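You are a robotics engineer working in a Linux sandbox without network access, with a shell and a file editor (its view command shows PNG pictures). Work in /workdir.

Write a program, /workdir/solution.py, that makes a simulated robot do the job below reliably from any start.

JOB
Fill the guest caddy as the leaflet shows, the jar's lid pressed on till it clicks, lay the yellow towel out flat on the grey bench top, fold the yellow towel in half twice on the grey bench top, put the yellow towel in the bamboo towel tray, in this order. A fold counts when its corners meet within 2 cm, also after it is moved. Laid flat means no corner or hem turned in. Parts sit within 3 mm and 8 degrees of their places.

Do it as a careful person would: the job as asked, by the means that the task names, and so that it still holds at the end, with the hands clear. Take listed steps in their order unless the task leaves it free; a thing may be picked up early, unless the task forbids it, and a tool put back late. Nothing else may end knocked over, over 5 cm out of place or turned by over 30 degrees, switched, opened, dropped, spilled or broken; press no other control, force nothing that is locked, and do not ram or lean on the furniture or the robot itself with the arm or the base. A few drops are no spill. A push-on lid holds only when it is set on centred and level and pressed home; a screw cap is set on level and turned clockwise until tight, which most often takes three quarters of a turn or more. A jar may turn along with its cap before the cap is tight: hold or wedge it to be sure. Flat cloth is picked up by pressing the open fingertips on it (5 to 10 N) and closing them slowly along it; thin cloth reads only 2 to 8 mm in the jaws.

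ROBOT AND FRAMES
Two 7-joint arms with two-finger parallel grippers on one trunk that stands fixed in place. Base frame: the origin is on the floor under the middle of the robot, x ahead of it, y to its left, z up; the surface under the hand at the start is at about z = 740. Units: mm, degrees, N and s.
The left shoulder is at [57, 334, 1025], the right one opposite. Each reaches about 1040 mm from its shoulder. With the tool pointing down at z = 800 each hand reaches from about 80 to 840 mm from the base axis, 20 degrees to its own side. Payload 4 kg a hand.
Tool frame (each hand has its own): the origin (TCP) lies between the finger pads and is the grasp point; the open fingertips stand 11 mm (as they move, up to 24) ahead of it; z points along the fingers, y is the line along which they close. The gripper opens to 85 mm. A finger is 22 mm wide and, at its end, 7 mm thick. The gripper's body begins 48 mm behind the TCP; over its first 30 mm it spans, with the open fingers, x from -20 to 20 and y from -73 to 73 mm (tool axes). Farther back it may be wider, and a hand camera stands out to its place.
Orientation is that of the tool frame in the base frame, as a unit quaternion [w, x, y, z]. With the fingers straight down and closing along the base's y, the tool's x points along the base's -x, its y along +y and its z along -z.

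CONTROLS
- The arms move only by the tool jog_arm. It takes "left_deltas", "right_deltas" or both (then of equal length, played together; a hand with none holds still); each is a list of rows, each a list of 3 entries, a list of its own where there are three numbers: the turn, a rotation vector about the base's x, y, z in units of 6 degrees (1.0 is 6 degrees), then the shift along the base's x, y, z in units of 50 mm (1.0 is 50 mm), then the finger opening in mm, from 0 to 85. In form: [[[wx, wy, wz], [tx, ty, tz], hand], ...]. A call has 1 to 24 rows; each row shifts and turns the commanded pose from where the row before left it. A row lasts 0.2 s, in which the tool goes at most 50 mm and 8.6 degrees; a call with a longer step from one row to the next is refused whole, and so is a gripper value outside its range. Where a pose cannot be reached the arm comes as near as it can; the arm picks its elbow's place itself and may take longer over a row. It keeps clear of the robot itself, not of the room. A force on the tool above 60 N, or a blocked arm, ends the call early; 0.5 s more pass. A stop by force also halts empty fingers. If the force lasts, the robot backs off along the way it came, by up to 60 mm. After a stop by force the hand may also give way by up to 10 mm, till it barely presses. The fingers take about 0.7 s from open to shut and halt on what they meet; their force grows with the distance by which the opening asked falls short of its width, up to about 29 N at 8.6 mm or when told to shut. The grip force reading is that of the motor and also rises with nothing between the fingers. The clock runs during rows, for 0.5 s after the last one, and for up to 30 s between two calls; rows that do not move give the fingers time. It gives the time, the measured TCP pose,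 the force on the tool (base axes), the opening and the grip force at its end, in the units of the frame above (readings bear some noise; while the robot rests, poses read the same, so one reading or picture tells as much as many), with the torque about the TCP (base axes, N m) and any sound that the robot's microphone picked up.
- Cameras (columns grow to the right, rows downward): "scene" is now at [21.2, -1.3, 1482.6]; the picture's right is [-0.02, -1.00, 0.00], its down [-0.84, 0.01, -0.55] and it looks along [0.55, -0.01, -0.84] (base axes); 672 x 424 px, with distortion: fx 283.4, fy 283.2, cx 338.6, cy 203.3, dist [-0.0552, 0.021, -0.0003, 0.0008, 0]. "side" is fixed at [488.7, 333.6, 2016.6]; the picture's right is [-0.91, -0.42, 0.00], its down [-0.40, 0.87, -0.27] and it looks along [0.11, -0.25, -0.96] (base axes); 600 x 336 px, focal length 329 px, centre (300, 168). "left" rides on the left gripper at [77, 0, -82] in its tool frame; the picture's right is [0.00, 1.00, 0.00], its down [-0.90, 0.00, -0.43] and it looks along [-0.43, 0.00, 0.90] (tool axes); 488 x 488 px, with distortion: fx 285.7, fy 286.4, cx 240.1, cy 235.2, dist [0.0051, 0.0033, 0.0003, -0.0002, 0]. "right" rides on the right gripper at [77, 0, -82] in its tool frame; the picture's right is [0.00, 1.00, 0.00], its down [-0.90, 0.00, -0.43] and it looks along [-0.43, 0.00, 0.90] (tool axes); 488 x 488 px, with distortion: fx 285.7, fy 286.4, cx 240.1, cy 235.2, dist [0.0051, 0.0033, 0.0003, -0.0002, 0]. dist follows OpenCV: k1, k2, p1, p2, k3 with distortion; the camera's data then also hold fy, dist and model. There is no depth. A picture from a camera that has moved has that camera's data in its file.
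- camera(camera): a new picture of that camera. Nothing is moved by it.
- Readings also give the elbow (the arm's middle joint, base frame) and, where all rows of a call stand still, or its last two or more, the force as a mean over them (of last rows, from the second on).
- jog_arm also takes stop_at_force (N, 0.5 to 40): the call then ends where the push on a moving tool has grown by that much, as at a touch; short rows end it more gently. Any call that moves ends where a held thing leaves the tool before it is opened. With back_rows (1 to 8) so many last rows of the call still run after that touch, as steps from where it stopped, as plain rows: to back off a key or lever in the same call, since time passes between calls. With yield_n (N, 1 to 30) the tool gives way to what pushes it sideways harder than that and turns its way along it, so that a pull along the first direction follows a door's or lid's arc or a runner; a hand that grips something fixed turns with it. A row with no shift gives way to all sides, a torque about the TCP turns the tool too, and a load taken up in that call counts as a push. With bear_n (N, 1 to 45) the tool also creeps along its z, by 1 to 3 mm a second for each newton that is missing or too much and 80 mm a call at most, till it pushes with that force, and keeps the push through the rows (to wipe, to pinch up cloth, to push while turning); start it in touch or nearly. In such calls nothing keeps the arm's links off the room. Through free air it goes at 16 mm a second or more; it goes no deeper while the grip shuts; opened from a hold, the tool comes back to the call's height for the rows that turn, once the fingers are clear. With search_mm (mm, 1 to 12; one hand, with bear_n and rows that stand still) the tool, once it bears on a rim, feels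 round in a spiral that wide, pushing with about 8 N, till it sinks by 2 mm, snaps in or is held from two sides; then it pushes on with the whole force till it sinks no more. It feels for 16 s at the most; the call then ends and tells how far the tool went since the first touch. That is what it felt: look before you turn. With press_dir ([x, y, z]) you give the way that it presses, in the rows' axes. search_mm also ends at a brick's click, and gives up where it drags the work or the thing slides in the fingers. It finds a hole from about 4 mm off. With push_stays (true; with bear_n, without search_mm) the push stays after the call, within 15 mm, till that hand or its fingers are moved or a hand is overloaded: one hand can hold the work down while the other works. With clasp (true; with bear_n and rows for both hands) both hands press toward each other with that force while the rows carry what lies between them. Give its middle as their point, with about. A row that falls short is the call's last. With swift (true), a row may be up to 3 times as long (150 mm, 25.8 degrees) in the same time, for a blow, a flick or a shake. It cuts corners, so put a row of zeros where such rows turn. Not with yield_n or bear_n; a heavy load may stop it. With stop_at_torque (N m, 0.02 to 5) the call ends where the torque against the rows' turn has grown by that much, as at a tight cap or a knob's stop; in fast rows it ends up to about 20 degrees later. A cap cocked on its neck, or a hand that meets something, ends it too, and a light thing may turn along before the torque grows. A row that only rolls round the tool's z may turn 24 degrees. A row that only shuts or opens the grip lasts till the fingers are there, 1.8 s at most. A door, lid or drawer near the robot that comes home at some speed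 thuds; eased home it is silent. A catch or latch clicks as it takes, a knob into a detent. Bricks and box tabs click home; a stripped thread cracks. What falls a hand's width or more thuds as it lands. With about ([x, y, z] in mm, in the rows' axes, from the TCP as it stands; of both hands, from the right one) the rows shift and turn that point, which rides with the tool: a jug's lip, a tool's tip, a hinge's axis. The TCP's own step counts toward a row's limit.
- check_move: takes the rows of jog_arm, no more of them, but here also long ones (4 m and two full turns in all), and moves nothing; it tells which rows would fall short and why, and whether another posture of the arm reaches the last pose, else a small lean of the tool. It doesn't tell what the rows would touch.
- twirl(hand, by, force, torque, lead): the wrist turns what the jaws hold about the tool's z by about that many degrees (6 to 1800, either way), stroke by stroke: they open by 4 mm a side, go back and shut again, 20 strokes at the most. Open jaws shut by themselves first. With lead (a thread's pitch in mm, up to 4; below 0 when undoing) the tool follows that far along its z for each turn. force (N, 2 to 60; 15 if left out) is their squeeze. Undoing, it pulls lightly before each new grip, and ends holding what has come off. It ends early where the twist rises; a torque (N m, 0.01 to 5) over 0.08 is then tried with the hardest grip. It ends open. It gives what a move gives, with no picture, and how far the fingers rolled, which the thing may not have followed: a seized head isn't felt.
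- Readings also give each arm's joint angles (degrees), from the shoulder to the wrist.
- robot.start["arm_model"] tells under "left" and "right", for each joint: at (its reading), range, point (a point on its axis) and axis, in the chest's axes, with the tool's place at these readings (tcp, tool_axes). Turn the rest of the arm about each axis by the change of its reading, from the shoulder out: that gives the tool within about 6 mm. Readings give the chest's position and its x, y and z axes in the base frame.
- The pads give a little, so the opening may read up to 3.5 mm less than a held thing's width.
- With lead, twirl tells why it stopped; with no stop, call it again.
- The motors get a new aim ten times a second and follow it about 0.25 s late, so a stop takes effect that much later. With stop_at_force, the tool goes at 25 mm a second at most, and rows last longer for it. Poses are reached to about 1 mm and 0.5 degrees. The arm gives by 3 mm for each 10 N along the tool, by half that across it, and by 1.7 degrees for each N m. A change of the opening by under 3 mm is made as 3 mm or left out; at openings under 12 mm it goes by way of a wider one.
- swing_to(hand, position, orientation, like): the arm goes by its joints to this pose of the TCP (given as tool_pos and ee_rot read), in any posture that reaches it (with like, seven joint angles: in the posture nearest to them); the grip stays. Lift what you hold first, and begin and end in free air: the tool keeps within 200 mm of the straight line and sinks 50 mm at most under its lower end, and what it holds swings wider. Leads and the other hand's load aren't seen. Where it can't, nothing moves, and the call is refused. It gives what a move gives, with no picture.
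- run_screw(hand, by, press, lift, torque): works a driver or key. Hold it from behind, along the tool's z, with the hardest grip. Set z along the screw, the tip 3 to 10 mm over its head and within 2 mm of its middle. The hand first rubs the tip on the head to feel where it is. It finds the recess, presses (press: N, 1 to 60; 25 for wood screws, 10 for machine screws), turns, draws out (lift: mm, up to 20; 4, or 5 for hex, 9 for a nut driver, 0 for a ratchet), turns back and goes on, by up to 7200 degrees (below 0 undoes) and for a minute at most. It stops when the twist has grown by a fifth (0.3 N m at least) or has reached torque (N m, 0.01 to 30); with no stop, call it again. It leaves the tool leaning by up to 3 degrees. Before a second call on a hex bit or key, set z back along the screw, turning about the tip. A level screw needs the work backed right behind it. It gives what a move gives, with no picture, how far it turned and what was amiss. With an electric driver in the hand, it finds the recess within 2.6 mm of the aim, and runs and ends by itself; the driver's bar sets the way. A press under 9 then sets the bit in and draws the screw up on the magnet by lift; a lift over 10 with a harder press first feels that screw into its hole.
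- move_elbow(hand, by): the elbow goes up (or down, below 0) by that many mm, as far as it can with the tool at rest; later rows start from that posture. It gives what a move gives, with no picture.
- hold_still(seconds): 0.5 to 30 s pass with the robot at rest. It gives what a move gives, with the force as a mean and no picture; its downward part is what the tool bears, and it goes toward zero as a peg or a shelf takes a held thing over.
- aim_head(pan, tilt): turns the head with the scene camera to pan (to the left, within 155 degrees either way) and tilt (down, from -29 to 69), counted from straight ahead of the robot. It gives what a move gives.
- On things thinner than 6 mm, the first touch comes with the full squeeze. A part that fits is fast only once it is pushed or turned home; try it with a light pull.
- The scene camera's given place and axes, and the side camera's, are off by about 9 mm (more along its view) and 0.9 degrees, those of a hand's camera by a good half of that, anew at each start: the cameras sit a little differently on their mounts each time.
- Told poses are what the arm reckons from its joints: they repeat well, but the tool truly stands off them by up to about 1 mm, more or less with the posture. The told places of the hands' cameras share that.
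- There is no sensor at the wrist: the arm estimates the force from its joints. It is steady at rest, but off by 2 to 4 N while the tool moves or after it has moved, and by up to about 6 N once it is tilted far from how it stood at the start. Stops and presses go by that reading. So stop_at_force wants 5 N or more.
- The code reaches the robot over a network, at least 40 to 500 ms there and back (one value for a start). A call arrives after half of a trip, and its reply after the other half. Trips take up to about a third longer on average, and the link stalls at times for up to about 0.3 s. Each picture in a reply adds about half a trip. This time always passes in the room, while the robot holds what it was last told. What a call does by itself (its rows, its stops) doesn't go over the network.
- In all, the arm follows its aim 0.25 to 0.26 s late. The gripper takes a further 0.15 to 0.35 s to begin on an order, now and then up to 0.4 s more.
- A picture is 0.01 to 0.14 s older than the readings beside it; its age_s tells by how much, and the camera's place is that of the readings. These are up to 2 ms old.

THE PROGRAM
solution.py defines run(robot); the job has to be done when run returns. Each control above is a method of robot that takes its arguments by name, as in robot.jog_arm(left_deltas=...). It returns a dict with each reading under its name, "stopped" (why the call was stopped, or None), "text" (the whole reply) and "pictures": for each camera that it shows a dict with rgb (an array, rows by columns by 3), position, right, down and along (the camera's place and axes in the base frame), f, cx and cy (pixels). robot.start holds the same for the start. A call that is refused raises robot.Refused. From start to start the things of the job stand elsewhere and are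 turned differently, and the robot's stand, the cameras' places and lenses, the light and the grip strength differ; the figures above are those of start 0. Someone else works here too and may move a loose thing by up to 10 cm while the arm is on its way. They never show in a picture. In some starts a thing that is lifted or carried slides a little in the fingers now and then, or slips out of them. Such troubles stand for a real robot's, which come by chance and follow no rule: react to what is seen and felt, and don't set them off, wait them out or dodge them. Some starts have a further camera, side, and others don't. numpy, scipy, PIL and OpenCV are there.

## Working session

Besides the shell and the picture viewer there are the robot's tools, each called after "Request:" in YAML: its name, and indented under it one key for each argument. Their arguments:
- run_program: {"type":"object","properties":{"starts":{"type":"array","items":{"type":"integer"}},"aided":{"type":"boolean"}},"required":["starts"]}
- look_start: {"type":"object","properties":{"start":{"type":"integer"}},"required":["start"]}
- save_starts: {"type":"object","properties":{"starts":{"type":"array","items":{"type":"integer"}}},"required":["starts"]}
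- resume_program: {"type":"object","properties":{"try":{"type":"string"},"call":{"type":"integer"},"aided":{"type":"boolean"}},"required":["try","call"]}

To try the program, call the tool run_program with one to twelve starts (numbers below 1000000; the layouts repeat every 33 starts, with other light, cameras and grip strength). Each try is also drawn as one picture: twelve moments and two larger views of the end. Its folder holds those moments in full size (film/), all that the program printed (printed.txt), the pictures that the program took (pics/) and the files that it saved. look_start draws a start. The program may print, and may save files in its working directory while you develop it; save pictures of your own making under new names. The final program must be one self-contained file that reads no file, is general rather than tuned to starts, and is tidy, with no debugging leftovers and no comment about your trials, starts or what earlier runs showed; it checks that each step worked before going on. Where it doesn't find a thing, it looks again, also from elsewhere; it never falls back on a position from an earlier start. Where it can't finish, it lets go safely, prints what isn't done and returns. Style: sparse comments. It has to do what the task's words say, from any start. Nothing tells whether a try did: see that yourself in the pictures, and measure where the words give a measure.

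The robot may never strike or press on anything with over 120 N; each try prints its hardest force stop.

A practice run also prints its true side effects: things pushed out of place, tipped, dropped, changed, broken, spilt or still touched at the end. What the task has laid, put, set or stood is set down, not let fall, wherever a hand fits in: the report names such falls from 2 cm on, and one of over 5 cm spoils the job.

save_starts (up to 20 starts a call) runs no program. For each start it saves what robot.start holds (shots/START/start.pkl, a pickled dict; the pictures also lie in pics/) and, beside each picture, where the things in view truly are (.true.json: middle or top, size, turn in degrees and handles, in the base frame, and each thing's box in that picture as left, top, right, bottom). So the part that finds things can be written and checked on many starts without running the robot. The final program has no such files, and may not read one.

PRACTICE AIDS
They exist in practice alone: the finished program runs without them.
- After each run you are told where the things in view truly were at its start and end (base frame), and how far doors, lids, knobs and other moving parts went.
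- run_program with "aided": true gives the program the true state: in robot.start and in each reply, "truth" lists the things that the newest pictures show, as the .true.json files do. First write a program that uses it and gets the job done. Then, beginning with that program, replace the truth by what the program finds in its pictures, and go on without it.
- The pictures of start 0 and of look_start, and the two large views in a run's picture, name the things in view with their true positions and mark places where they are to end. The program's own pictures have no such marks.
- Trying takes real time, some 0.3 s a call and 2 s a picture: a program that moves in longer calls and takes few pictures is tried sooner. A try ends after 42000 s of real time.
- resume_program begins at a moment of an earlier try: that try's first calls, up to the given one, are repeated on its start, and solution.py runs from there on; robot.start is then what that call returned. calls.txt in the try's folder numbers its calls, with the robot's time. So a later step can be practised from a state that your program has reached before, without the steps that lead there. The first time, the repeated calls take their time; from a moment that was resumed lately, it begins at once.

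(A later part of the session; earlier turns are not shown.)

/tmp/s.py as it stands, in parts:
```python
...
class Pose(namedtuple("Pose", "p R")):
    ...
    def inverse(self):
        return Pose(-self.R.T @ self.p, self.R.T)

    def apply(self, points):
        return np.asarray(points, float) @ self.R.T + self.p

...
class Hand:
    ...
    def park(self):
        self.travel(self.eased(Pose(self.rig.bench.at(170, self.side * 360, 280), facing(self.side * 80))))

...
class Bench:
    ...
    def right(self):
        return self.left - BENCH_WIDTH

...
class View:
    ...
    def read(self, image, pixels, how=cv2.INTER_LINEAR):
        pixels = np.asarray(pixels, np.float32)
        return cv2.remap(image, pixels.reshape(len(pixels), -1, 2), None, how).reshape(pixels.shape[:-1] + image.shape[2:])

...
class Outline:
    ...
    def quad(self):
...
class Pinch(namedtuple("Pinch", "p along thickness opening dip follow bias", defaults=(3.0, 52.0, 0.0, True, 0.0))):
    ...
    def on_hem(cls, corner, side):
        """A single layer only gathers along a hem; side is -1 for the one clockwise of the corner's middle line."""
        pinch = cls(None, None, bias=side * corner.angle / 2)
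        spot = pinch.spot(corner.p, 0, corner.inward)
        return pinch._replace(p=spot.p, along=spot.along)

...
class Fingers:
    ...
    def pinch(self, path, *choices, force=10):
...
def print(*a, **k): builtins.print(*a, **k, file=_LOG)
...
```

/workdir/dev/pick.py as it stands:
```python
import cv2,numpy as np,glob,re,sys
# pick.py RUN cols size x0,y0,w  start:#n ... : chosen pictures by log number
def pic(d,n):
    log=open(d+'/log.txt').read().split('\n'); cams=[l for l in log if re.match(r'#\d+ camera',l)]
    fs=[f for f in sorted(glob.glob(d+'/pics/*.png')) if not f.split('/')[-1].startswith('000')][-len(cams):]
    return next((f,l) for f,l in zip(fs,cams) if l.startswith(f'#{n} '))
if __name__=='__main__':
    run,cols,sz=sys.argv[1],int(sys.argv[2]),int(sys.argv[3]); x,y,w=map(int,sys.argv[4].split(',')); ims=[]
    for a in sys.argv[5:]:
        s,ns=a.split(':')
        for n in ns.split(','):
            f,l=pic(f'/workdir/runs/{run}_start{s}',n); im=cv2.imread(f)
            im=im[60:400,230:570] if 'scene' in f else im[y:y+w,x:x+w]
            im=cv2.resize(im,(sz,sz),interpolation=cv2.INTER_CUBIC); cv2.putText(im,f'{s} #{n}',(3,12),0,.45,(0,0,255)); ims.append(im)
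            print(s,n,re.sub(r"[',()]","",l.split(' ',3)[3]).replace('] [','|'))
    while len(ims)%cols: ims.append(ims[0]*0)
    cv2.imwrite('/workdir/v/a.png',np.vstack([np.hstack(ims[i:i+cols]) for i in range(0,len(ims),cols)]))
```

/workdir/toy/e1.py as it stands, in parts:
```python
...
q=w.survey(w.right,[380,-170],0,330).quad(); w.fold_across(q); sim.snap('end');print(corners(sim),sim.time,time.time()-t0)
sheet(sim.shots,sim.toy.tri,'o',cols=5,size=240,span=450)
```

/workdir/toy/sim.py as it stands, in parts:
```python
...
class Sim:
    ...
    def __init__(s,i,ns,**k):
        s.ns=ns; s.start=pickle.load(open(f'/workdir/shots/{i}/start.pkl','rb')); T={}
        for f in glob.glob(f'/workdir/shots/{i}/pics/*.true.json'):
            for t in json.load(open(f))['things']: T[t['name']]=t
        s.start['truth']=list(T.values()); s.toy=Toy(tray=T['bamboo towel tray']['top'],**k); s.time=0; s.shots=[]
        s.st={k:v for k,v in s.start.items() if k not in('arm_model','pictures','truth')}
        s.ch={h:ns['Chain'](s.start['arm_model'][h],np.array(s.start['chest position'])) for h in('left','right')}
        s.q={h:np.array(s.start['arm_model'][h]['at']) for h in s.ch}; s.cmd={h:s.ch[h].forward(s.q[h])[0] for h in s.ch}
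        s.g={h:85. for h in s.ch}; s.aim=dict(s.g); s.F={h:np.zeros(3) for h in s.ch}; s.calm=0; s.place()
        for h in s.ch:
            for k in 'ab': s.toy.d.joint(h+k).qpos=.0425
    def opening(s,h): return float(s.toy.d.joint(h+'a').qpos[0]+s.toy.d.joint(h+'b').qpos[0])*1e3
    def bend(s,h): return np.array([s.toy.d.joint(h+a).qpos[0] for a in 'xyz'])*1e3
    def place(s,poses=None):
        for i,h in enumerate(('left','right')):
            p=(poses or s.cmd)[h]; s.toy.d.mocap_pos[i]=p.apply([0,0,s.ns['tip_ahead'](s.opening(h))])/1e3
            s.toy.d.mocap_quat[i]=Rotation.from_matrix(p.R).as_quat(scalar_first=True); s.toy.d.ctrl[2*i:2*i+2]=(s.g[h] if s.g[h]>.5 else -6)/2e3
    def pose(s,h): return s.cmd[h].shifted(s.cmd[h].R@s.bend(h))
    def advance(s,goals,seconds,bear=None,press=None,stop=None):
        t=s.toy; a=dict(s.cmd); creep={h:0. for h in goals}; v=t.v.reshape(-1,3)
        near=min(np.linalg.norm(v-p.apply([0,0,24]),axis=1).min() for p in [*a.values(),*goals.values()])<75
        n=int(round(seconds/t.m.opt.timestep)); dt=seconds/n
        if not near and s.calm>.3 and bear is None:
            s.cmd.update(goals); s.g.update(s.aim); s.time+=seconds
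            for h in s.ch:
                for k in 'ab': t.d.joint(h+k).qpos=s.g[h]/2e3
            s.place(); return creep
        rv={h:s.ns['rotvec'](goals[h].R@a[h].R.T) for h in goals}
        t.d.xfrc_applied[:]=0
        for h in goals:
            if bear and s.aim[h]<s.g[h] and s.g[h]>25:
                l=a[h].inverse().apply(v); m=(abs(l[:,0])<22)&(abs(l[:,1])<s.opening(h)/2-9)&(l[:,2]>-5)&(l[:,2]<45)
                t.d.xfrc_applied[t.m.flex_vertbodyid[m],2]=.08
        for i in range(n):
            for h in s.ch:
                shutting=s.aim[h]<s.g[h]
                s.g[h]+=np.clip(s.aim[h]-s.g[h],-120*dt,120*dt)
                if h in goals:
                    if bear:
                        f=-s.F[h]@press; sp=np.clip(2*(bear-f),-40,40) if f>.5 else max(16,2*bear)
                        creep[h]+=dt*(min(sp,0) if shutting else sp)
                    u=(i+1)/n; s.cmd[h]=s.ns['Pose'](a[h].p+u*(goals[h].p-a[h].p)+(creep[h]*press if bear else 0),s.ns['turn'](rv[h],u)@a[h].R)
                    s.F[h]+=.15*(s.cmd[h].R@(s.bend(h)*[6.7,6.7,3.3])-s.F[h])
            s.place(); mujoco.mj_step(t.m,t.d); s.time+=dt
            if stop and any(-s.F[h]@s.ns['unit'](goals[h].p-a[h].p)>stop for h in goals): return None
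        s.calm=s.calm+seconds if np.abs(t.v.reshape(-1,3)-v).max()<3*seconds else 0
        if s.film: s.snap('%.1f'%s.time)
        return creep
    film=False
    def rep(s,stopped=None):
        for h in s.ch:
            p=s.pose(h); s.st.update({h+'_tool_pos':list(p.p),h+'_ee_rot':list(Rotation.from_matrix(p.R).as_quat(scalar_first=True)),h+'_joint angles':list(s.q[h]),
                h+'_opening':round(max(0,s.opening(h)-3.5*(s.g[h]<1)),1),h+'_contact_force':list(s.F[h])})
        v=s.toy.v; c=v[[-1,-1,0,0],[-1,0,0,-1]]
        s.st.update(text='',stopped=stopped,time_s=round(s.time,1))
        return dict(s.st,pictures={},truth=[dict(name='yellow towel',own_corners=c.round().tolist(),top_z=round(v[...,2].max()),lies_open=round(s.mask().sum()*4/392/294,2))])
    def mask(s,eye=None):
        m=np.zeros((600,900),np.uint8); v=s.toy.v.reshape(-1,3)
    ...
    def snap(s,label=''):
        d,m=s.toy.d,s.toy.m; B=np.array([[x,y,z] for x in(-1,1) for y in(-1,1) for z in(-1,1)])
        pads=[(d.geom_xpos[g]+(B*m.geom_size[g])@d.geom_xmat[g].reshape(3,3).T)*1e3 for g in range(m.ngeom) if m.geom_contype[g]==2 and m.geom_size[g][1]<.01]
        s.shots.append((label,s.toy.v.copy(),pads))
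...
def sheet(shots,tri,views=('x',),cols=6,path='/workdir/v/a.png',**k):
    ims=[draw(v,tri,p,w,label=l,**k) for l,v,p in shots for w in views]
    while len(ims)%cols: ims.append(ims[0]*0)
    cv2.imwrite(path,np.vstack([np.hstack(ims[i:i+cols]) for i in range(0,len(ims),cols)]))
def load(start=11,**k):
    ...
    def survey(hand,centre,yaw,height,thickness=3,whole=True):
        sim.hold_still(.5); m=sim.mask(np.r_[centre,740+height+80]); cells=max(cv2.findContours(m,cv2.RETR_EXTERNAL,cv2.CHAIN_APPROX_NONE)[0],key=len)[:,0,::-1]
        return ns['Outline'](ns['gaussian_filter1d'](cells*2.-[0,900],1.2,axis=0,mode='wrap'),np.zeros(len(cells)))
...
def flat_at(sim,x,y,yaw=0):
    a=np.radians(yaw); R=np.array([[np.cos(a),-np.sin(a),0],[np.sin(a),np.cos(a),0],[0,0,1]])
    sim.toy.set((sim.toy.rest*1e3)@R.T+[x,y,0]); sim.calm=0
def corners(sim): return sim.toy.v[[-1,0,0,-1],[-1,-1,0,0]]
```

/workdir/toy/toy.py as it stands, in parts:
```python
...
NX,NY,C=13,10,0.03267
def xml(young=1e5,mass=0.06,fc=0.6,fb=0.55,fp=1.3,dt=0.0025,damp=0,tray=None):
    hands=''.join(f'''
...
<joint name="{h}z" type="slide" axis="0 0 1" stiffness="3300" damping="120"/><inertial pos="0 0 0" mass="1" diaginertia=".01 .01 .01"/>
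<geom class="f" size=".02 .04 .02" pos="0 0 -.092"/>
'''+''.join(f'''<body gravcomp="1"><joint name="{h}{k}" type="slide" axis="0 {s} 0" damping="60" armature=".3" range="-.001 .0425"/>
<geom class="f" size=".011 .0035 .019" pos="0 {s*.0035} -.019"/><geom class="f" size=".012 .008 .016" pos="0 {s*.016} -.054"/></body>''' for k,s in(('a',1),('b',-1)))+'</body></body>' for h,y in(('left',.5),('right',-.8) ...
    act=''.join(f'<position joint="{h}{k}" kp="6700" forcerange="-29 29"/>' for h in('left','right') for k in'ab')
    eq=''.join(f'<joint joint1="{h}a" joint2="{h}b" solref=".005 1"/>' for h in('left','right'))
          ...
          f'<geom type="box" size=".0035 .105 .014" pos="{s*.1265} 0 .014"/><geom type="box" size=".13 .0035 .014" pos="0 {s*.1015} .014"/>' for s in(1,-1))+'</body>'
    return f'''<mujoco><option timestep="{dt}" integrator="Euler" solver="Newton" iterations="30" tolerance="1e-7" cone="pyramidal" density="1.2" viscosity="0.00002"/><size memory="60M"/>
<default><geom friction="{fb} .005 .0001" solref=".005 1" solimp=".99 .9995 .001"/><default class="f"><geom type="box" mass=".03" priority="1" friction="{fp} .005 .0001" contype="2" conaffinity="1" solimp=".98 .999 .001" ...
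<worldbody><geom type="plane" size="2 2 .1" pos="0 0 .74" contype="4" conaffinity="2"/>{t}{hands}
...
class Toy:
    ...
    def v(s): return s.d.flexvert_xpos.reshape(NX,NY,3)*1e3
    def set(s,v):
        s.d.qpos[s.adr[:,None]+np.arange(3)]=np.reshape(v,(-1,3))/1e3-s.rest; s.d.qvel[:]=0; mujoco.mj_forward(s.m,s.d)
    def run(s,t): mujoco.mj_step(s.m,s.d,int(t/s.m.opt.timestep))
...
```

View /workdir/v/a.png

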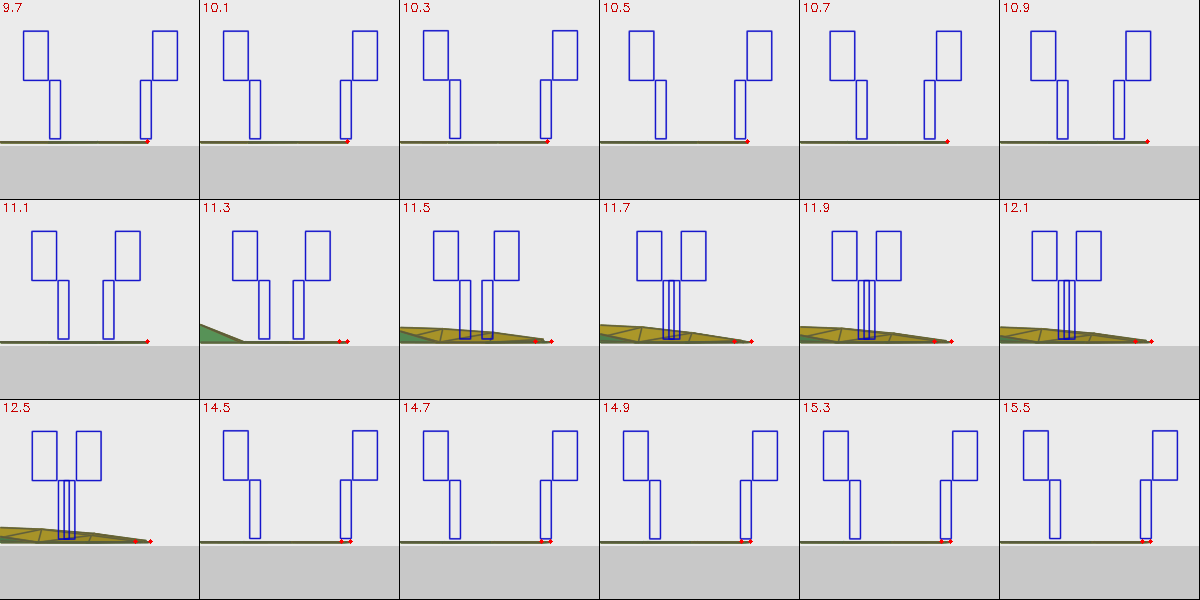

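```bash
cd /workdir/toy; python3 - <<'E'
s=open('sim.py').read()
a=s.index("        t.d.xfrc_applied[:]=0"); b=s.index("        for i in range(n):\n")
s=s[:a]+"""        t.d.xfrc_applied[:]=0
        for h in goals:
            if bear and s.aim[h]<s.g[h]-3 and s.g[h]>38:
                l=a[h].inverse().apply(v); m=(abs(l[:,0])<17)&(abs(l[:,1])<s.opening(h)/2-9)&(l[:,2]>-5)&(l[:,2]<45)
                lift=t.m.flex_vertbodyid[m]; kick.append((lift,v[m,2]+7))
"""+s[b:]
s=s.replace("        rv={h:","        kick=[]\n        rv={h:")
s=s.replace("            s.place(); mujoco.mj_step(t.m,t.d)","            for b,z in kick: t.d.xfrc_applied[b,2]=np.clip((z-t.d.xpos[b,2]*1e3)*.04,0,.3)+(t.d.xpos[b,2]*1e3<z-6)*0\n            s.place(); mujoco.mj_step(t.m,t.d)")
open('sim.py','w').write(s)
E
cat > e2.py <<'E'
from sim import *
sim,w,ns=load(); flat_at(sim,480,-170); ns['report']=print
w.left.park(); w.right.park(); t0=time.time()
q=w.survey(w.right,[480,-170],0,470).quad(); P=ns['Pinch']
path=lambda hold:[]
play=w.rig.play
def p2(*a,**k):
    sim.film='bear_n' in k; play(*a,**k); 
    if sim.film: print(sim.opening('right'),sim.F['right'],sim.pose('right').apply([0,0,24]))
w.rig.play=p2
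p=P.on_hem(q.corners[3],1); p=p._replace(opening=60,p=p.p-[3,0])
try: w.pinch(path,{w.right:p})
except Exception as e: print(e)
sheet(sim.shots[2:14],sim.toy.tri,'x',cols=6,size=200,span=130,centre=(645,-305,770))
E
time OMP_NUM_THREADS=1 timeout 550 python3 e2.py
```

```text
plan 0.0 [('right', 90, 0, 45, array([ 642., -307.]))]
59.99022571976895 [ 0. -0.  9.] [ 642. -307.  740.]
-3.2914706042999775 [ 0. -0. 10.] [ 616. -307.  745.]
pinched [0]
59.97774664282982 [ 0. -0.  9.] [ 642. -307.  740.]
-3.295678750406413 [ 0.  0. 10.] [ 616. -307.  745.]
pinched [0]
the pinch caught no cloth
real	0m13.469s
user	0m13.303s
sys	0m0.102s
```

View /workdir/v/a.png

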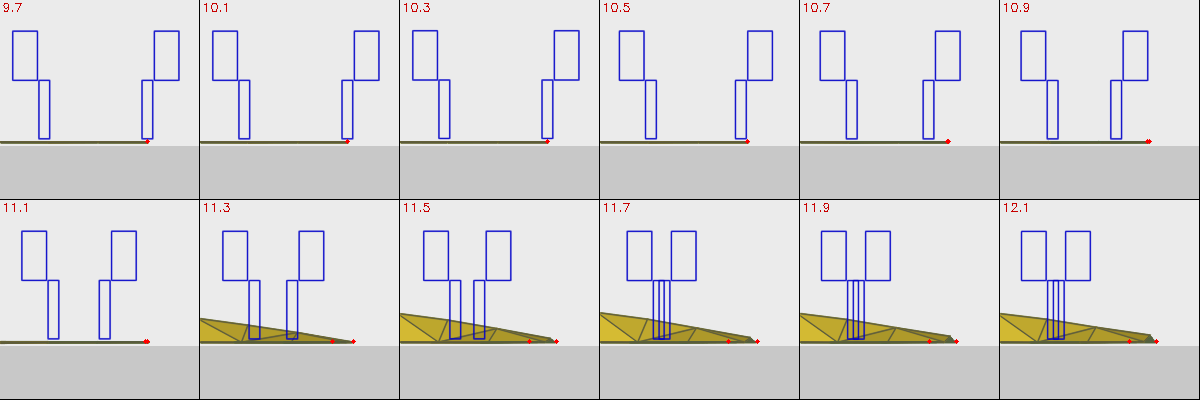

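```bash
cd /workdir/toy; grep -n "solimp" toy.py | cut -c1-220; sed -i 's/<default><geom friction="{fb} .005 .0001" solref=".005 1" solimp=".99 .9995 .001"/<default><geom friction="{fb} .005 .0001" solref=".005 1" solimp=".95 .992 .002"/' toy.py; sed -i 's/\*.04,0,.3)/*.2,0,1.2)/' sim.py; time OMP_NUM_THREADS=1 timeout 550 python3 e2.py
```

```text
22:<default><geom friction="{fb} .005 .0001" solref=".005 1" solimp=".99 .9995 .001"/><default class="f"><geom type="box" mass=".03" priority="1" friction="{fp} .005 .0001" contype="2" conaffinity="1" solimp=".98 .999 .0
25:<contact condim="3" solref=".005 1" solimp=".95 .998 .002" selfcollide="auto" friction="{fc} .005 .0001" internal="false" contype="1" conaffinity="1"/>
26:<elasticity young="{young}" poisson="0" thickness=".002" damping="{damp}" elastic2d="bend"/></flex></deformable><equality><flex flex="t" solref=".005 1" solimp=".98 .999 .001"/>{eq}</equality><actuator>{act}</actuator
plan 0.0 [('right', 90, 0, 45, array([ 642., -307.]))]
59.99595498258815 [ 0. -0.  9.] [ 642. -307.  740.]
-3.3055014337109485 [ 0. -0. 10.] [ 616. -307.  744.]
pinched [0]
59.99560137354804 [ 0. -0.  9.] [ 642. -307.  740.]
-3.300440582304417 [-0. -0. 10.] [ 616. -307.  744.]
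pinched [0]
the pinch caught no cloth
real	0m12.053s
user	0m11.750s
sys	0m0.106s
```

View /workdir/v/a.png

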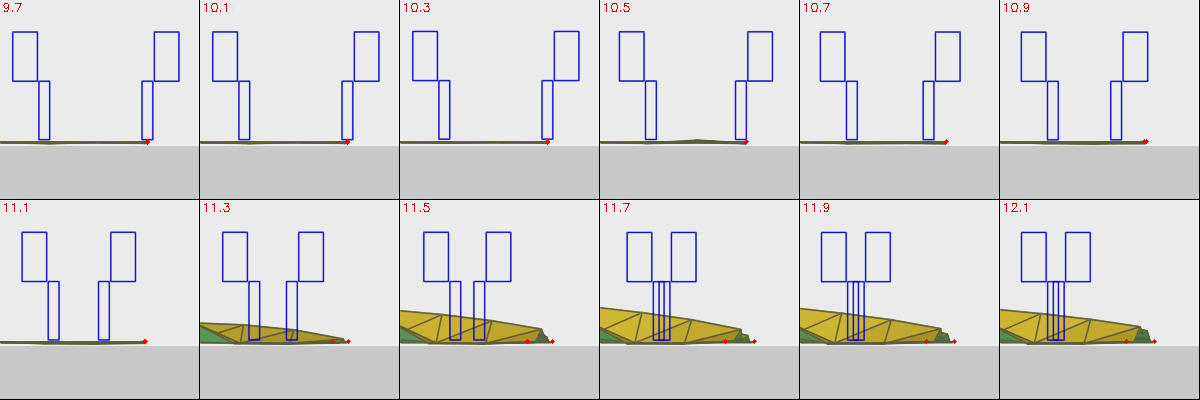

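```bash
cd /workdir/toy; sed -i 's/\*.2,0,1.2)/*.35,0,3)/; s/v\[m,2\]+7/v[m,2]*0+v[m,2].min(initial=1e3)+(v[m,2]-v[m,2].min(initial=1e3))+12/' sim.py; sed -i 's/fb=0.55,fp=1.3/fb=0.5,fp=1.8/' toy.py; time OMP_NUM_THREADS=1 timeout 550 python3 e2.py
```

```text
plan 0.0 [('right', 90, 0, 45, array([ 642., -307.]))]
59.99726670380909 [ 0. -0.  9.] [ 642. -307.  739.]
-3.1095595565324716 [ 0. -0. 10.] [ 616. -307.  744.]
pinched [0]
60.028613728558895 [ 0. -0.  9.] [ 642. -307.  739.]
0.5724783186778707 [ 0. -0. 10.] [ 616. -307.  744.]
pinched [0]
the pinch caught no cloth
real	0m17.516s
user	0m17.042s
sys	0m0.122s
```

View /workdir/v/a.png

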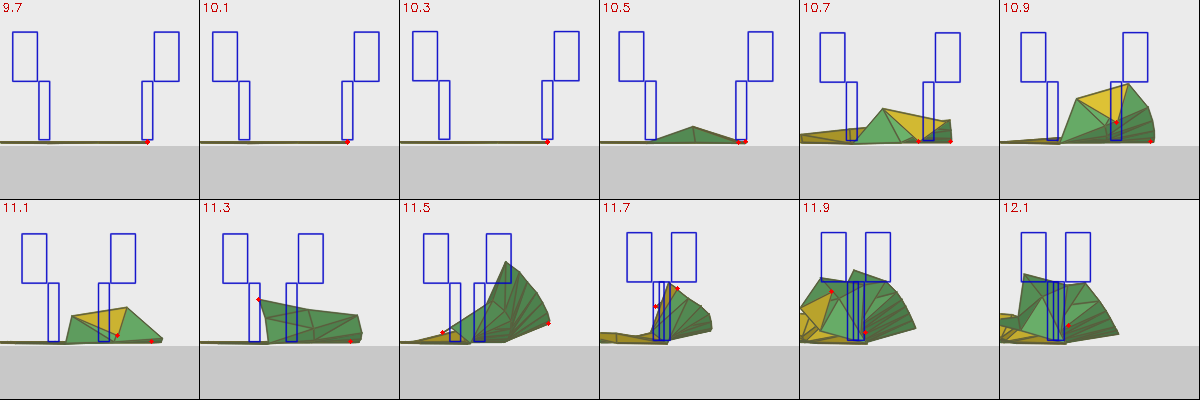

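```bash
cd /workdir/toy; sed -i 's/forcerange="-29 29"/forcerange="-9 9"/; s/damping="60" armature/damping="25" armature/' toy.py; python3 - <<'E'
s=open('sim.py').read()
s=s.replace("if bear and s.aim[h]<s.g[h]-3 and s.g[h]>38:","if bear and s.aim[h]<s.g[h]-3 and s.g[h]>s.widest[h]-4:")
s=s.replace("        kick=[]\n","        kick=[]\n        for h in goals:\n            if not bear: s.widest[h]=s.aim[h]\n")
s=s.replace("    film=False\n","    film=False; widest={}\n")
s=s.replace("s.opening(h)-3.5*(s.g[h]<1)","s.opening(h)")
open('sim.py','w').write(s)
E
time OMP_NUM_THREADS=1 timeout 550 python3 e2.py
```

```text
plan 0.0 [('right', 90, 0, 45, array([ 642., -307.]))]
59.99727427310243 [ 0. -0.  9.] [ 642. -307.  739.]
-3.2992846154995106 [ 0. -0. 10.] [ 616. -307.  744.]
pinched [0]
60.00103841172052 [-0.  0.  9.] [ 642. -307.  740.]
-3.292195433297139 [-0. -0. 10.] [ 616. -307.  744.]
pinched [0]
the pinch caught no cloth
real	0m14.228s
user	0m14.052s
sys	0m0.128s
```

View /workdir/v/a.png

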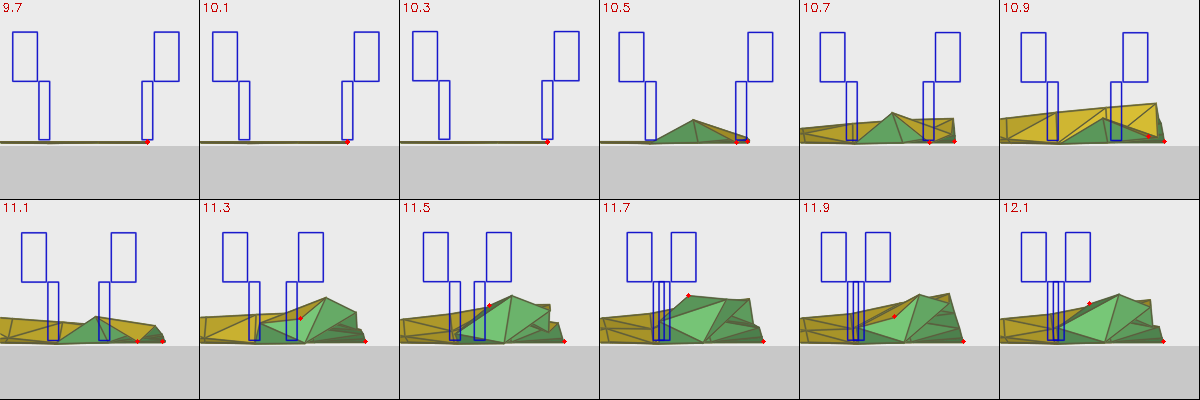

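```bash
cd /workdir/toy; python3 - <<'E'
s=open('sim.py').read()
a=s.index("        kick=[]\n"); b=s.index("        for i in range(n):\n")
s=s[:a]+"""        rv={h:s.ns['rotvec'](goals[h].R@a[h].R.T) for h in goals}
        t.d.xfrc_applied[:]=0; B=t.m.flex_vertbodyid
        for h in goals:
            if not bear: s.stuck.pop(h,None)
            elif h not in s.stuck and s.aim[h]<s.g[h]-3:
                l=a[h].inverse().apply(v); half=s.opening(h)/2; s.stuck[h]=[]
                near=(abs(l[:,0])<22)&(l[:,2]>-25)
                for k in (1,-1):
                    m=near&(abs(k*l[:,1]-half-2)<16.4); s.stuck[h].append((k,B[m],v[m]-a[h].apply([0,k*half,0]),half))
                m=near&(abs(l[:,1])<half-14.5); s.stuck[h].append((0,B[m],v[m]-a[h].p,half))
"""+s[b:]
a=s.index("            for b,z in kick"); b=s.index("            s.place(); mujoco.mj_step")
s=s[:a]+"""            for h in goals:
                for k,b,off,half in s.stuck.get(h,()):
                    now=max(s.opening(h)/2,0); e=s.cmd[h].apply([0,k*now,0])+off-t.d.xpos[b]*1e3
                    if k: e[:,2]=0
                    else: e[:,2]=np.maximum(0,e[:,2]+min(22,3+np.sqrt(max(0,half**2-now**2))))
                    t.d.xfrc_applied[b,:3]=np.clip(.03*e-.08*t.d.cvel[b,3:],-.6,.6)*(now>5)
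"""+s[b:]
s=s.replace("    film=False; widest={}\n","    film=False; stuck={}\n")
s=s.replace("sp=np.clip(2*(bear-f),-40,40) if f>.5 else max(16,2*bear)","sp=np.clip(4*(min(bear,s.hardest)-f),-40,40) if f>.1 else 16")
s=s.replace("    film=False;","    hardest=.6; film=False;")
open('sim.py','w').write(s)
E
sed -i 's/fb=0.5,fp=1.8/fb=0.6,fp=1.0/; s/solimp=".98 .999 .001"\/><\/default>/solimp=".99 .9995 .002"\/><\/default>/' toy.py; sed -i 's/p=p._replace(opening=60,p=p.p-\[3,0\])/pass/' e2.py; time OMP_NUM_THREADS=1 timeout 550 python3 e2.py
```

```text
plan 0.0 [('right', 90, 0, 45, array([ 645., -307.]))]
52.00008757896458 [ 0. -0.  1.] [ 645. -307.  742.]
4.108153530839628 [0. 0. 0.] [ 623. -307.  749.]
pinched [4.1]
real	0m6.462s
user	0m6.301s
sys	0m0.111s
```

View /workdir/v/a.png

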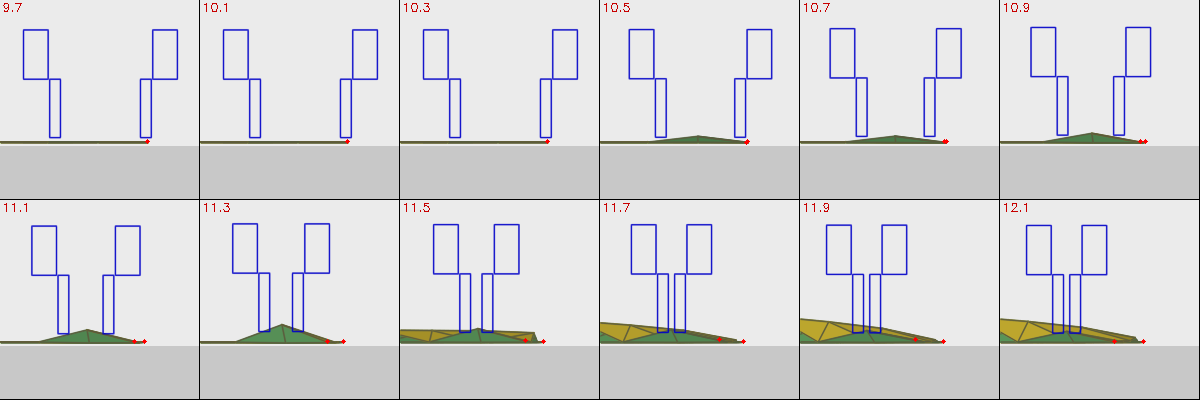

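```bash
cd /workdir/toy; python3 - <<'E'
s=open('sim.py').read()
a=s.index("                l=a[h].inverse().apply(v); half"); b=s.index("        for i in range(n):\n")
s=s[:a]+"""                l=a[h].inverse().apply(v); half=s.opening(h)/2; s.stuck[h]=[]
                near=(abs(l[:,0])<20)&(l[:,2]>-25)&(abs(l[:,1])<half+22)
                if near.any():
                    apex=l[near,1][np.abs(l[near,1]).argmin()]
                    for k in (1,0,-1):
                        m=near&(abs(l[:,1]-apex-k*32.7)<16.3); s.stuck[h].append((k,B[m],l[m],half,v[m,2]))
"""+s[b:]
a=s.index("            for h in goals:\n                for k,b,off"); b=s.index("            s.place(); mujoco.mj_step")
s=s[:a]+"""            for h in s.ch:
                ghost=False
                for k,b,l,half,z in s.stuck.get(h,()):
                    now=s.opening(h)/2; u=np.clip((now-11)/(half-11),0,1); ghost=now>11.5
                    e=s.cmd[h].apply(np.c_[l[:,0],l[:,1]*u+k*5*(1-u),l[:,2]])-t.d.xpos[b]*1e3
                    e[:,2]=(np.minimum if k else np.maximum)(0,z+(0 if k else 33*np.sqrt(1-u*u))-t.d.xpos[b,2]*1e3)
                    t.d.xfrc_applied[b,:3]=np.clip(.03*e-.08*t.d.cvel[b,3:],-.6,.6)*(now>7)
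                for g in s.pads[h]: t.m.geom_contype[g]=2*(not ghost); t.m.geom_conaffinity[g]=not ghost
"""+s[b:]
s=s.replace("creep[h]+=dt*(min(sp,0) if shutting else sp)","creep[h]+=dt*sp*(h not in s.stuck)")
s=s.replace("        for h in s.ch:\n            for k in 'ab': s.toy.d.joint(h+k).qpos=.0425","        m=s.toy.m; s.stuck={}; s.pads={h:[g for g in range(m.ngeom) if m.geom_bodyid[g] in [m.joint(h+k).bodyid[0] for k in 'ab']] for h in s.ch}\n        for h in s.ch:\n            for k in 'ab': s.toy.d.joint(h+k).qpos=.0425")
s=s.replace("for g in range(m.ngeom) if m.geom_contype[g]==2 and m.geom_size[g][1]<.01]","for h in s.ch for g in s.pads[h]]")
open('sim.py','w').write(s)
E
time OMP_NUM_THREADS=1 timeout 550 python3 e2.py; cp /workdir/v/a.png /workdir/v/b.png;  OMP_NUM_THREADS=1 timeout 550 python3 e1.py
```

```text
plan 0.0 [('right', 90, 0, 45, array([ 645., -307.]))]
52.00008757896458 [ 0. -0.  1.] [ 645. -307.  742.]
4.108702405974674 [ 0.  0. -0.] [ 623. -307.  742.]
pinched [4.1]
[[ 676.  -22.]
 [ 284.  -22.]
 [ 284. -318.]
 [ 676. -318.]] 0.8913447749898279
plan 1.2 [('right', 90, 0, 45, array([ 645., -307.])), ('left', -90, 0, -45, array([645., -33.]))]
pinched [4.1, 6.6]
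[[ 476.    3.  743.]
 [ 296. -161.  743.]
 [ 324. -358.  743.]
 [ 509. -289.  743.]] 29.050000000005696 30.12298893928528
plan 4.0 [('right', -90, 16, 0, array([ 436., -144.])), ('left', 90, 0, 0, array([ 290., -182.]))]
pinched [5.7, 4.7]
[[ 446.  -61.  971.]
 [ 289. -101.  743.]
 [ 202. -260.  743.]
 [ 480. -180.  797.]] 48.983333333326584 56.735844373703
real	0m6.271s
user	0m6.076s
sys	0m0.137s
```

View /workdir/v/a.png

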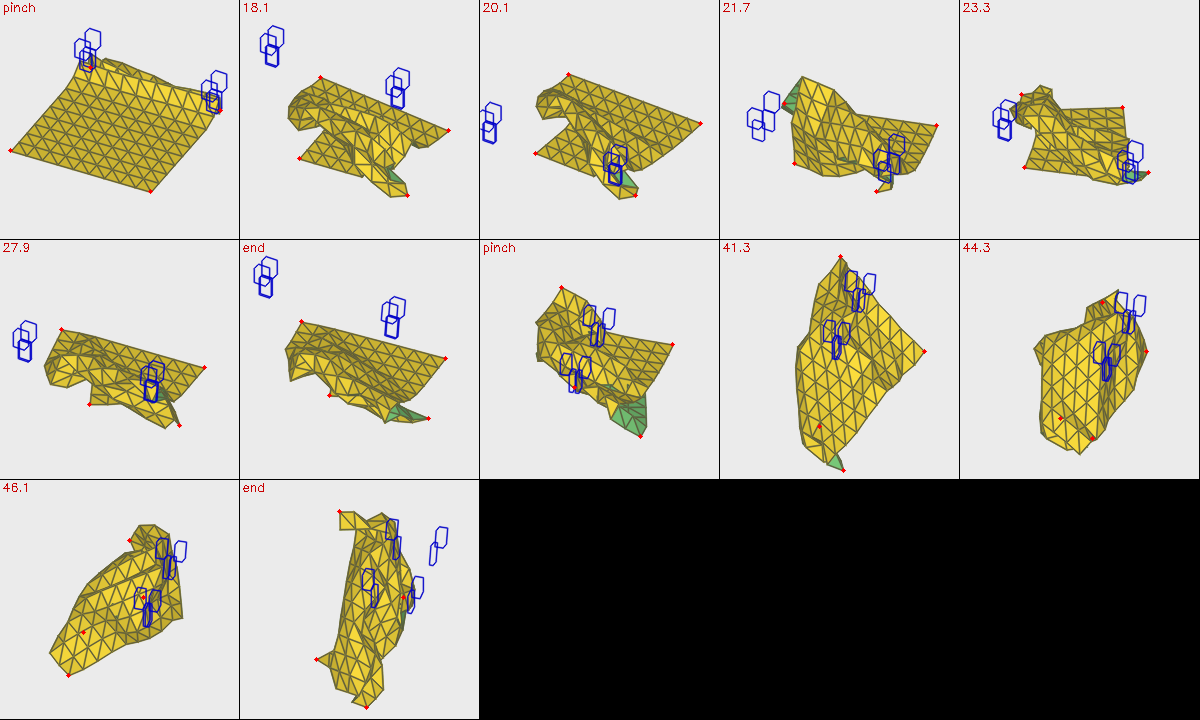

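```bash
cd /workdir/toy; python3 - <<'E'
s=open('toy.py').read()
a=s.index('<geom class="f" size=".011 .0035'); b=s.index("</body>''' for k,s")
s=s[:a]+''.join(f'<geom class="f" type="capsule" size=".0035 .025" pos="{x} {{s*.0035}} -.0285"/>' for x in(-.0075,0,.0075))+s[b:]
s=s.replace('<geom class="f" size=".02 .04 .02" pos="0 0 -.092"/>','')
open('toy.py','w').write(s)
s=open('sim.py').read()
s=s.replace("            if not bear: s.stuck.pop(h,None)\n","""            if not bear and h in s.stuck:
                b=np.concatenate([x[1] for x in s.stuck.pop(h)]+[np.zeros(0,int)]); s.held[h]=b,a[h].inverse().apply(t.d.xpos[b]*1e3)
            if s.aim[h]>8: s.held.pop(h,None)
            if not bear: pass
""")
s=s.replace("ghost=now>11.5","ghost=True").replace("*(now>7)","")
s=s.replace("                for g in s.pads[h]:","""                if h in s.held:
                    b,l=s.held[h]; e=s.cmd[h].apply(l)-t.d.xpos[b]*1e3; ghost=True; s.late[h]=True
                    t.d.xfrc_applied[b,:3]=np.clip(.05*e-.05*t.d.cvel[b,3:],-2,2)
                elif s.late.get(h) and s.opening(h)<24: ghost=True
                else: s.late[h]=False
                for g in s.pads[h]:""")
s=s.replace("s.stuck={}; s.pads","s.stuck={}; s.held={}; s.late={}; s.pads")
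s=s.replace("round(max(0,s.opening(h)),1)","5 if (h in s.held or s.stuck.get(h)) else round(max(0,s.opening(h)),1)")
s=s.replace("(B*m.geom_size[g])","(B*[.011,.0035,.0285])").replace("for g in s.pads[h]]","for g in s.pads[h][1::3]]")
open('sim.py','w').write(s)
E
OMP_NUM_THREADS=1 timeout 550 python3 e1.py
```

```text
[[ 676.  -22.]
 [ 284.  -22.]
 [ 284. -318.]
 [ 676. -318.]] 0.8913447749898279
plan 1.2 [('right', 90, 0, 45, array([ 645., -307.])), ('left', -90, 0, -45, array([645., -33.]))]
pinched [5, 5]
[[ 489. -102.  743.]
 [ 508. -342.  751.]
 [ 320. -513.  749.]
 [ 523. -355.  740.]] 29.050000000004562 31.083220720291138
plan 6.8 [('right', 90, -16, 0, array([ 513., -245.])), ('left', 90, 0, 0, array([ 376., -308.]))]
pinched [5, 5]
[[ 579. -117.  824.]
 [ 343. -309.  749.]
 [ 439. -526.  746.]
 [ 574. -293.  865.]] 48.41666666665874 63.79687809944153
```

View /workdir/v/a.png

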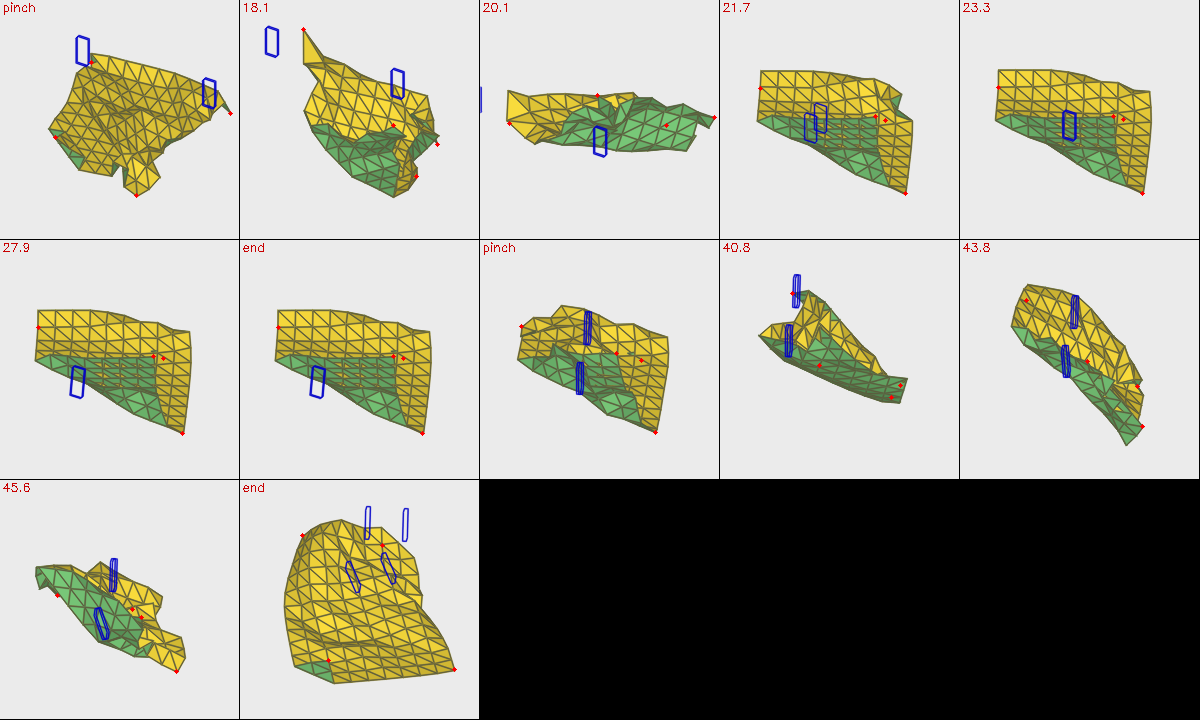

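```bash
cd /workdir/toy; python3 - <<'E'
s=open('sim.py').read()
s=s.replace("            for h in s.ch:\n                ghost=False","            P=np.zeros((t.m.nbody,3)); V=P.copy(); ix=t.adr[:,None]+np.arange(3); P[B]=(t.rest+t.d.qpos[ix])*1e3; V[B]=t.d.qvel[ix]\n            for h in s.ch:\n                ghost=False")
a=s.index("                ghost=False"); b=s.index("            s.place(); mujoco.mj_step")
s=s[:a]+s[a:b].replace("t.d.xpos[b]*1e3","P[b]").replace("t.d.xpos[b,2]*1e3","P[b,2]").replace("t.d.cvel[b,3:]","V[b]").replace(".05*e-.05*",".07*e-.08*")+s[b:]
open('sim.py','w').write(s)
E
OMP_NUM_THREADS=1 timeout 550 python3 e1.py
```

```text
[[ 676.  -22.]
 [ 284.  -22.]
 [ 284. -318.]
 [ 676. -318.]] 0.8913447749898279
plan 1.2 [('right', 90, 0, 45, array([ 645., -307.])), ('left', -90, 0, -45, array([645., -33.]))]
pinched [5, 5]
[[ 394.  -42.  754.]
 [ 294.  -21.  743.]
 [ 255. -313.  743.]
 [ 320. -326.  755.]] 29.050000000005696 66.19628834724426
plan 3.6 [('right', -90, 16, 0, array([ 446., -171.])), ('left', 90, 0, 0, array([ 296., -157.]))]
pinched [5, 5]
[[ 417. -125.  760.]
 [ 288. -100.  743.]
 [ 233. -389.  743.]
 [ 361. -414.  760.]] 49.783333333327754 144.61799240112305
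```

View /workdir/v/a.png

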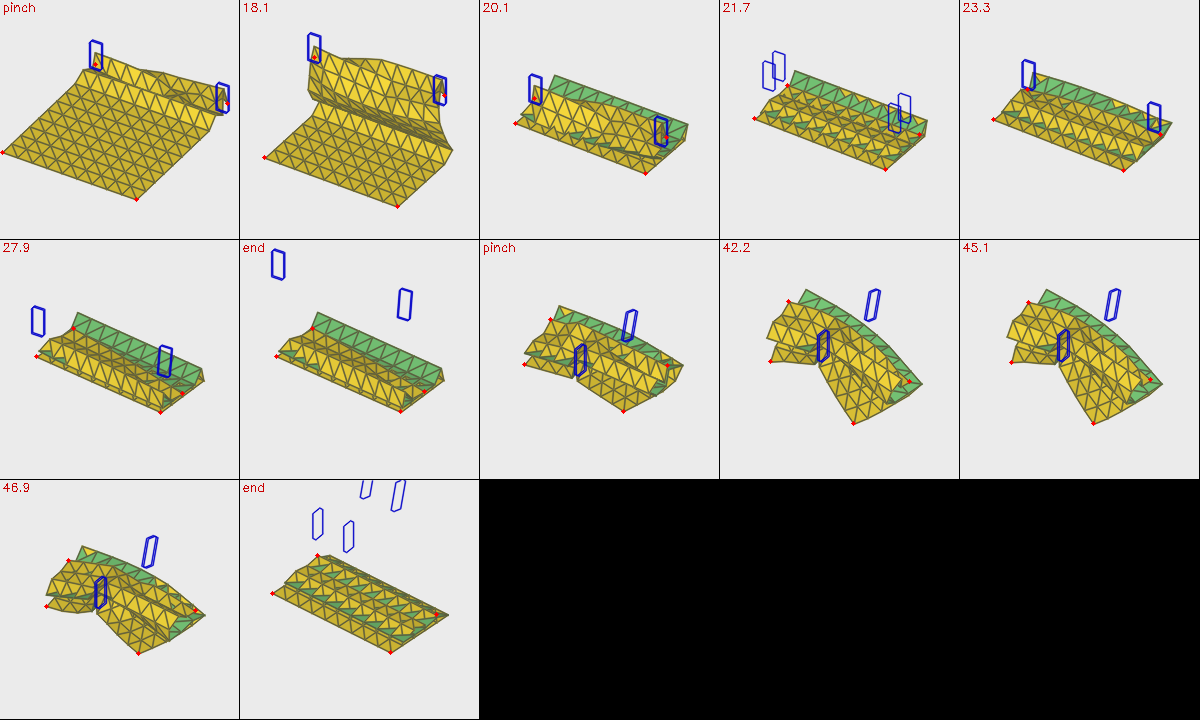

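```bash
cd /workdir/toy; cat > t1.py <<'E'
from toy import *
np.set_printoptions(precision=0,suppress=True,linewidth=200)
for young in (1e5,2e5,4e5,8e5):
    t=Toy(young=young); v=t.v.copy(); r=20
    sarc=v[...,0].copy(); a=np.clip(sarc/r,-np.pi/2,np.pi/2); rest=np.abs(sarc)-np.abs(a)*r
    v[...,0]=r*np.cos(a)-rest; v[...,2]=743+r+r*np.sin(a); t.set(v)
    t0=time.time(); t.run(1.5); print(young,'wall',round(time.time()-t0,1),t.d.ncon,t.d.solver_niter[0]); print(t.v[:,4,0]); print(t.v[:,4,2]-740)
E
OMP_NUM_THREADS=1 timeout 500 python3 t1.py; cd ../dev; python3 pick.py 032 4 300 0,0,488 13:121,127,132,140,144,150 2:54 31:51 >/dev/null
```

```text
100000.0 wall 9.4 118 0
[-165. -132.  -99.  -67.  -34.   -1.   31.    1.  -31.  -64.  -97. -129. -162.]
[ 3.  3.  3.  3.  3.  3.  3. 15.  9.  9.  9.  9.  9.]
200000.0 wall 9.2 115 0
[-165. -132.  -99.  -67.  -34.   -1.   31.    1.  -31.  -64.  -97. -129. -162.]
[ 3.  3.  3.  3.  3.  3.  3. 15.  9.  9.  9.  9.  9.]
400000.0 wall 8.1 112 0
[-165. -132.  -99.  -67.  -34.   -1.   31.    1.  -32.  -64.  -97. -130. -162.]
[ 3.  3.  3.  3.  3.  3.  4. 15. 10.  9.  9.  9.  9.]
800000.0 wall 7.8 111 0
[-165. -132.  -99.  -67.  -34.   -1.   31.   -0.  -33.  -65.  -98. -131. -163.]
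[ 3.  3.  3.  3.  3.  3.  6. 14. 11.  9.  9.  9.  9.]
```

View /workdir/v/a.png

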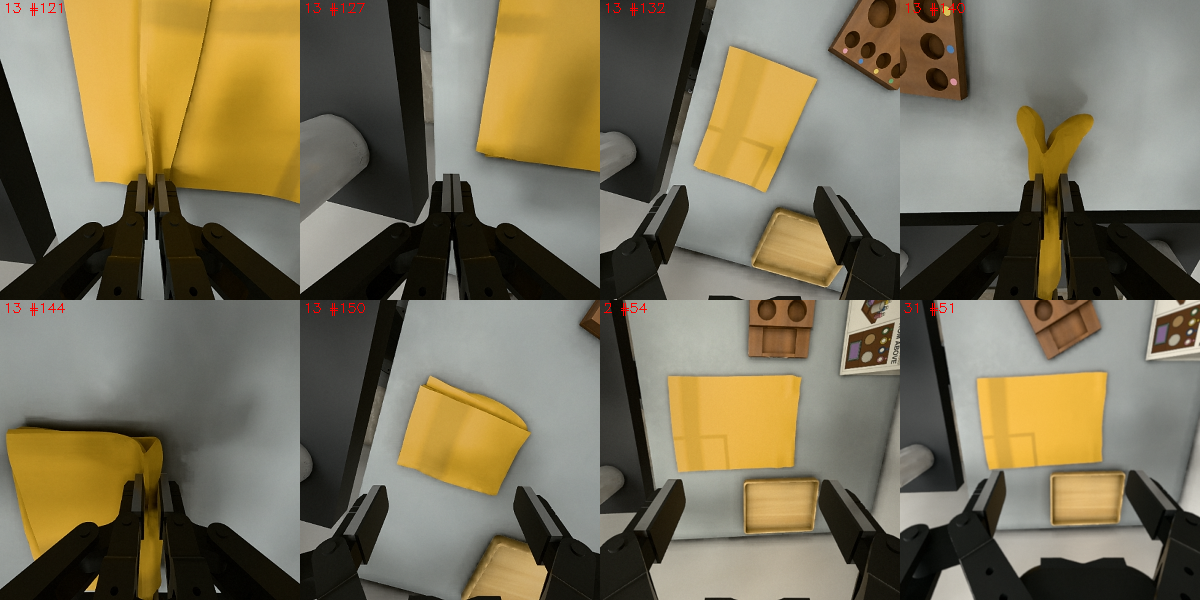

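```bash
cd /workdir/toy; sed -i 's/solver="Newton"/solver="CG"/; s/iterations="30" tolerance="1e-7"/iterations="50" tolerance="1e-6"/; s/solimp=".95 .998 .002"/solimp=".9 .97 .002"/; s/solimp=".98 .999 .001"/solimp=".95 .99 .001"/; s/solimp=".99 .9995 .002"/solimp=".95 .99 .002"/; s/solimp=".95 .992 .002"/solimp=".9 .97 .002"/' toy.py
sed -i 's/^sim,w,ns=load();/sim,w,ns=load(young=float(sys.argv[1]));/; s/cols=5,size=240,span=450)/cols=6,size=200,span=430,path=sys.argv[2])/' e1.py
(OMP_NUM_THREADS=1 timeout 550 python3 e1.py 4e5 /tmp/a.png | tail -11 &  OMP_NUM_THREADS=1 timeout 550 python3 e1.py 1e6 /tmp/b.png | tail -11; wait); python3 -c "
import cv2,numpy as np; cv2.imwrite('/workdir/v/a.png',np.vstack([cv2.imread('/tmp/a.png'),cv2.imread('/tmp/b.png')]))"
```

```text
pinched [5, 5]
[[ 208.  -39.  743.]
 [ 270.  -44.  743.]
 [ 255. -338.  743.]
 [ 190. -332.  743.]] 29.050000000005696 19.486438512802124
plan 2.6 [('right', -90, 0, 0, array([ 367., -181.])), ('left', 90, 0, 0, array([ 216., -170.]))]
pinched [5, 5]
[[ 218.  -84.  743.]
 [ 279.  -99.  743.]
 [ 216. -386.  743.]
 [ 153. -370.  743.]] 49.78333333332747 38.720104932785034
pinched [5, 5]
[[ 281.  -22.  749.]
 [ 278.  -23.  743.]
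 [ 262. -316.  743.]
 [ 264. -316.  749.]] 29.05000000000518 21.412209033966064
plan 3.6 [('right', -90, 16, 0, array([ 438., -162.])), ('left', 90, 0, 0, array([ 288., -153.]))]
pinched [5, 5]
[[ 417. -140.  792.]
 [ 357. -127.  743.]
 [ 328. -418.  743.]
 [ 349. -353.  752.]] 49.78333333332622 43.08430051803589
```

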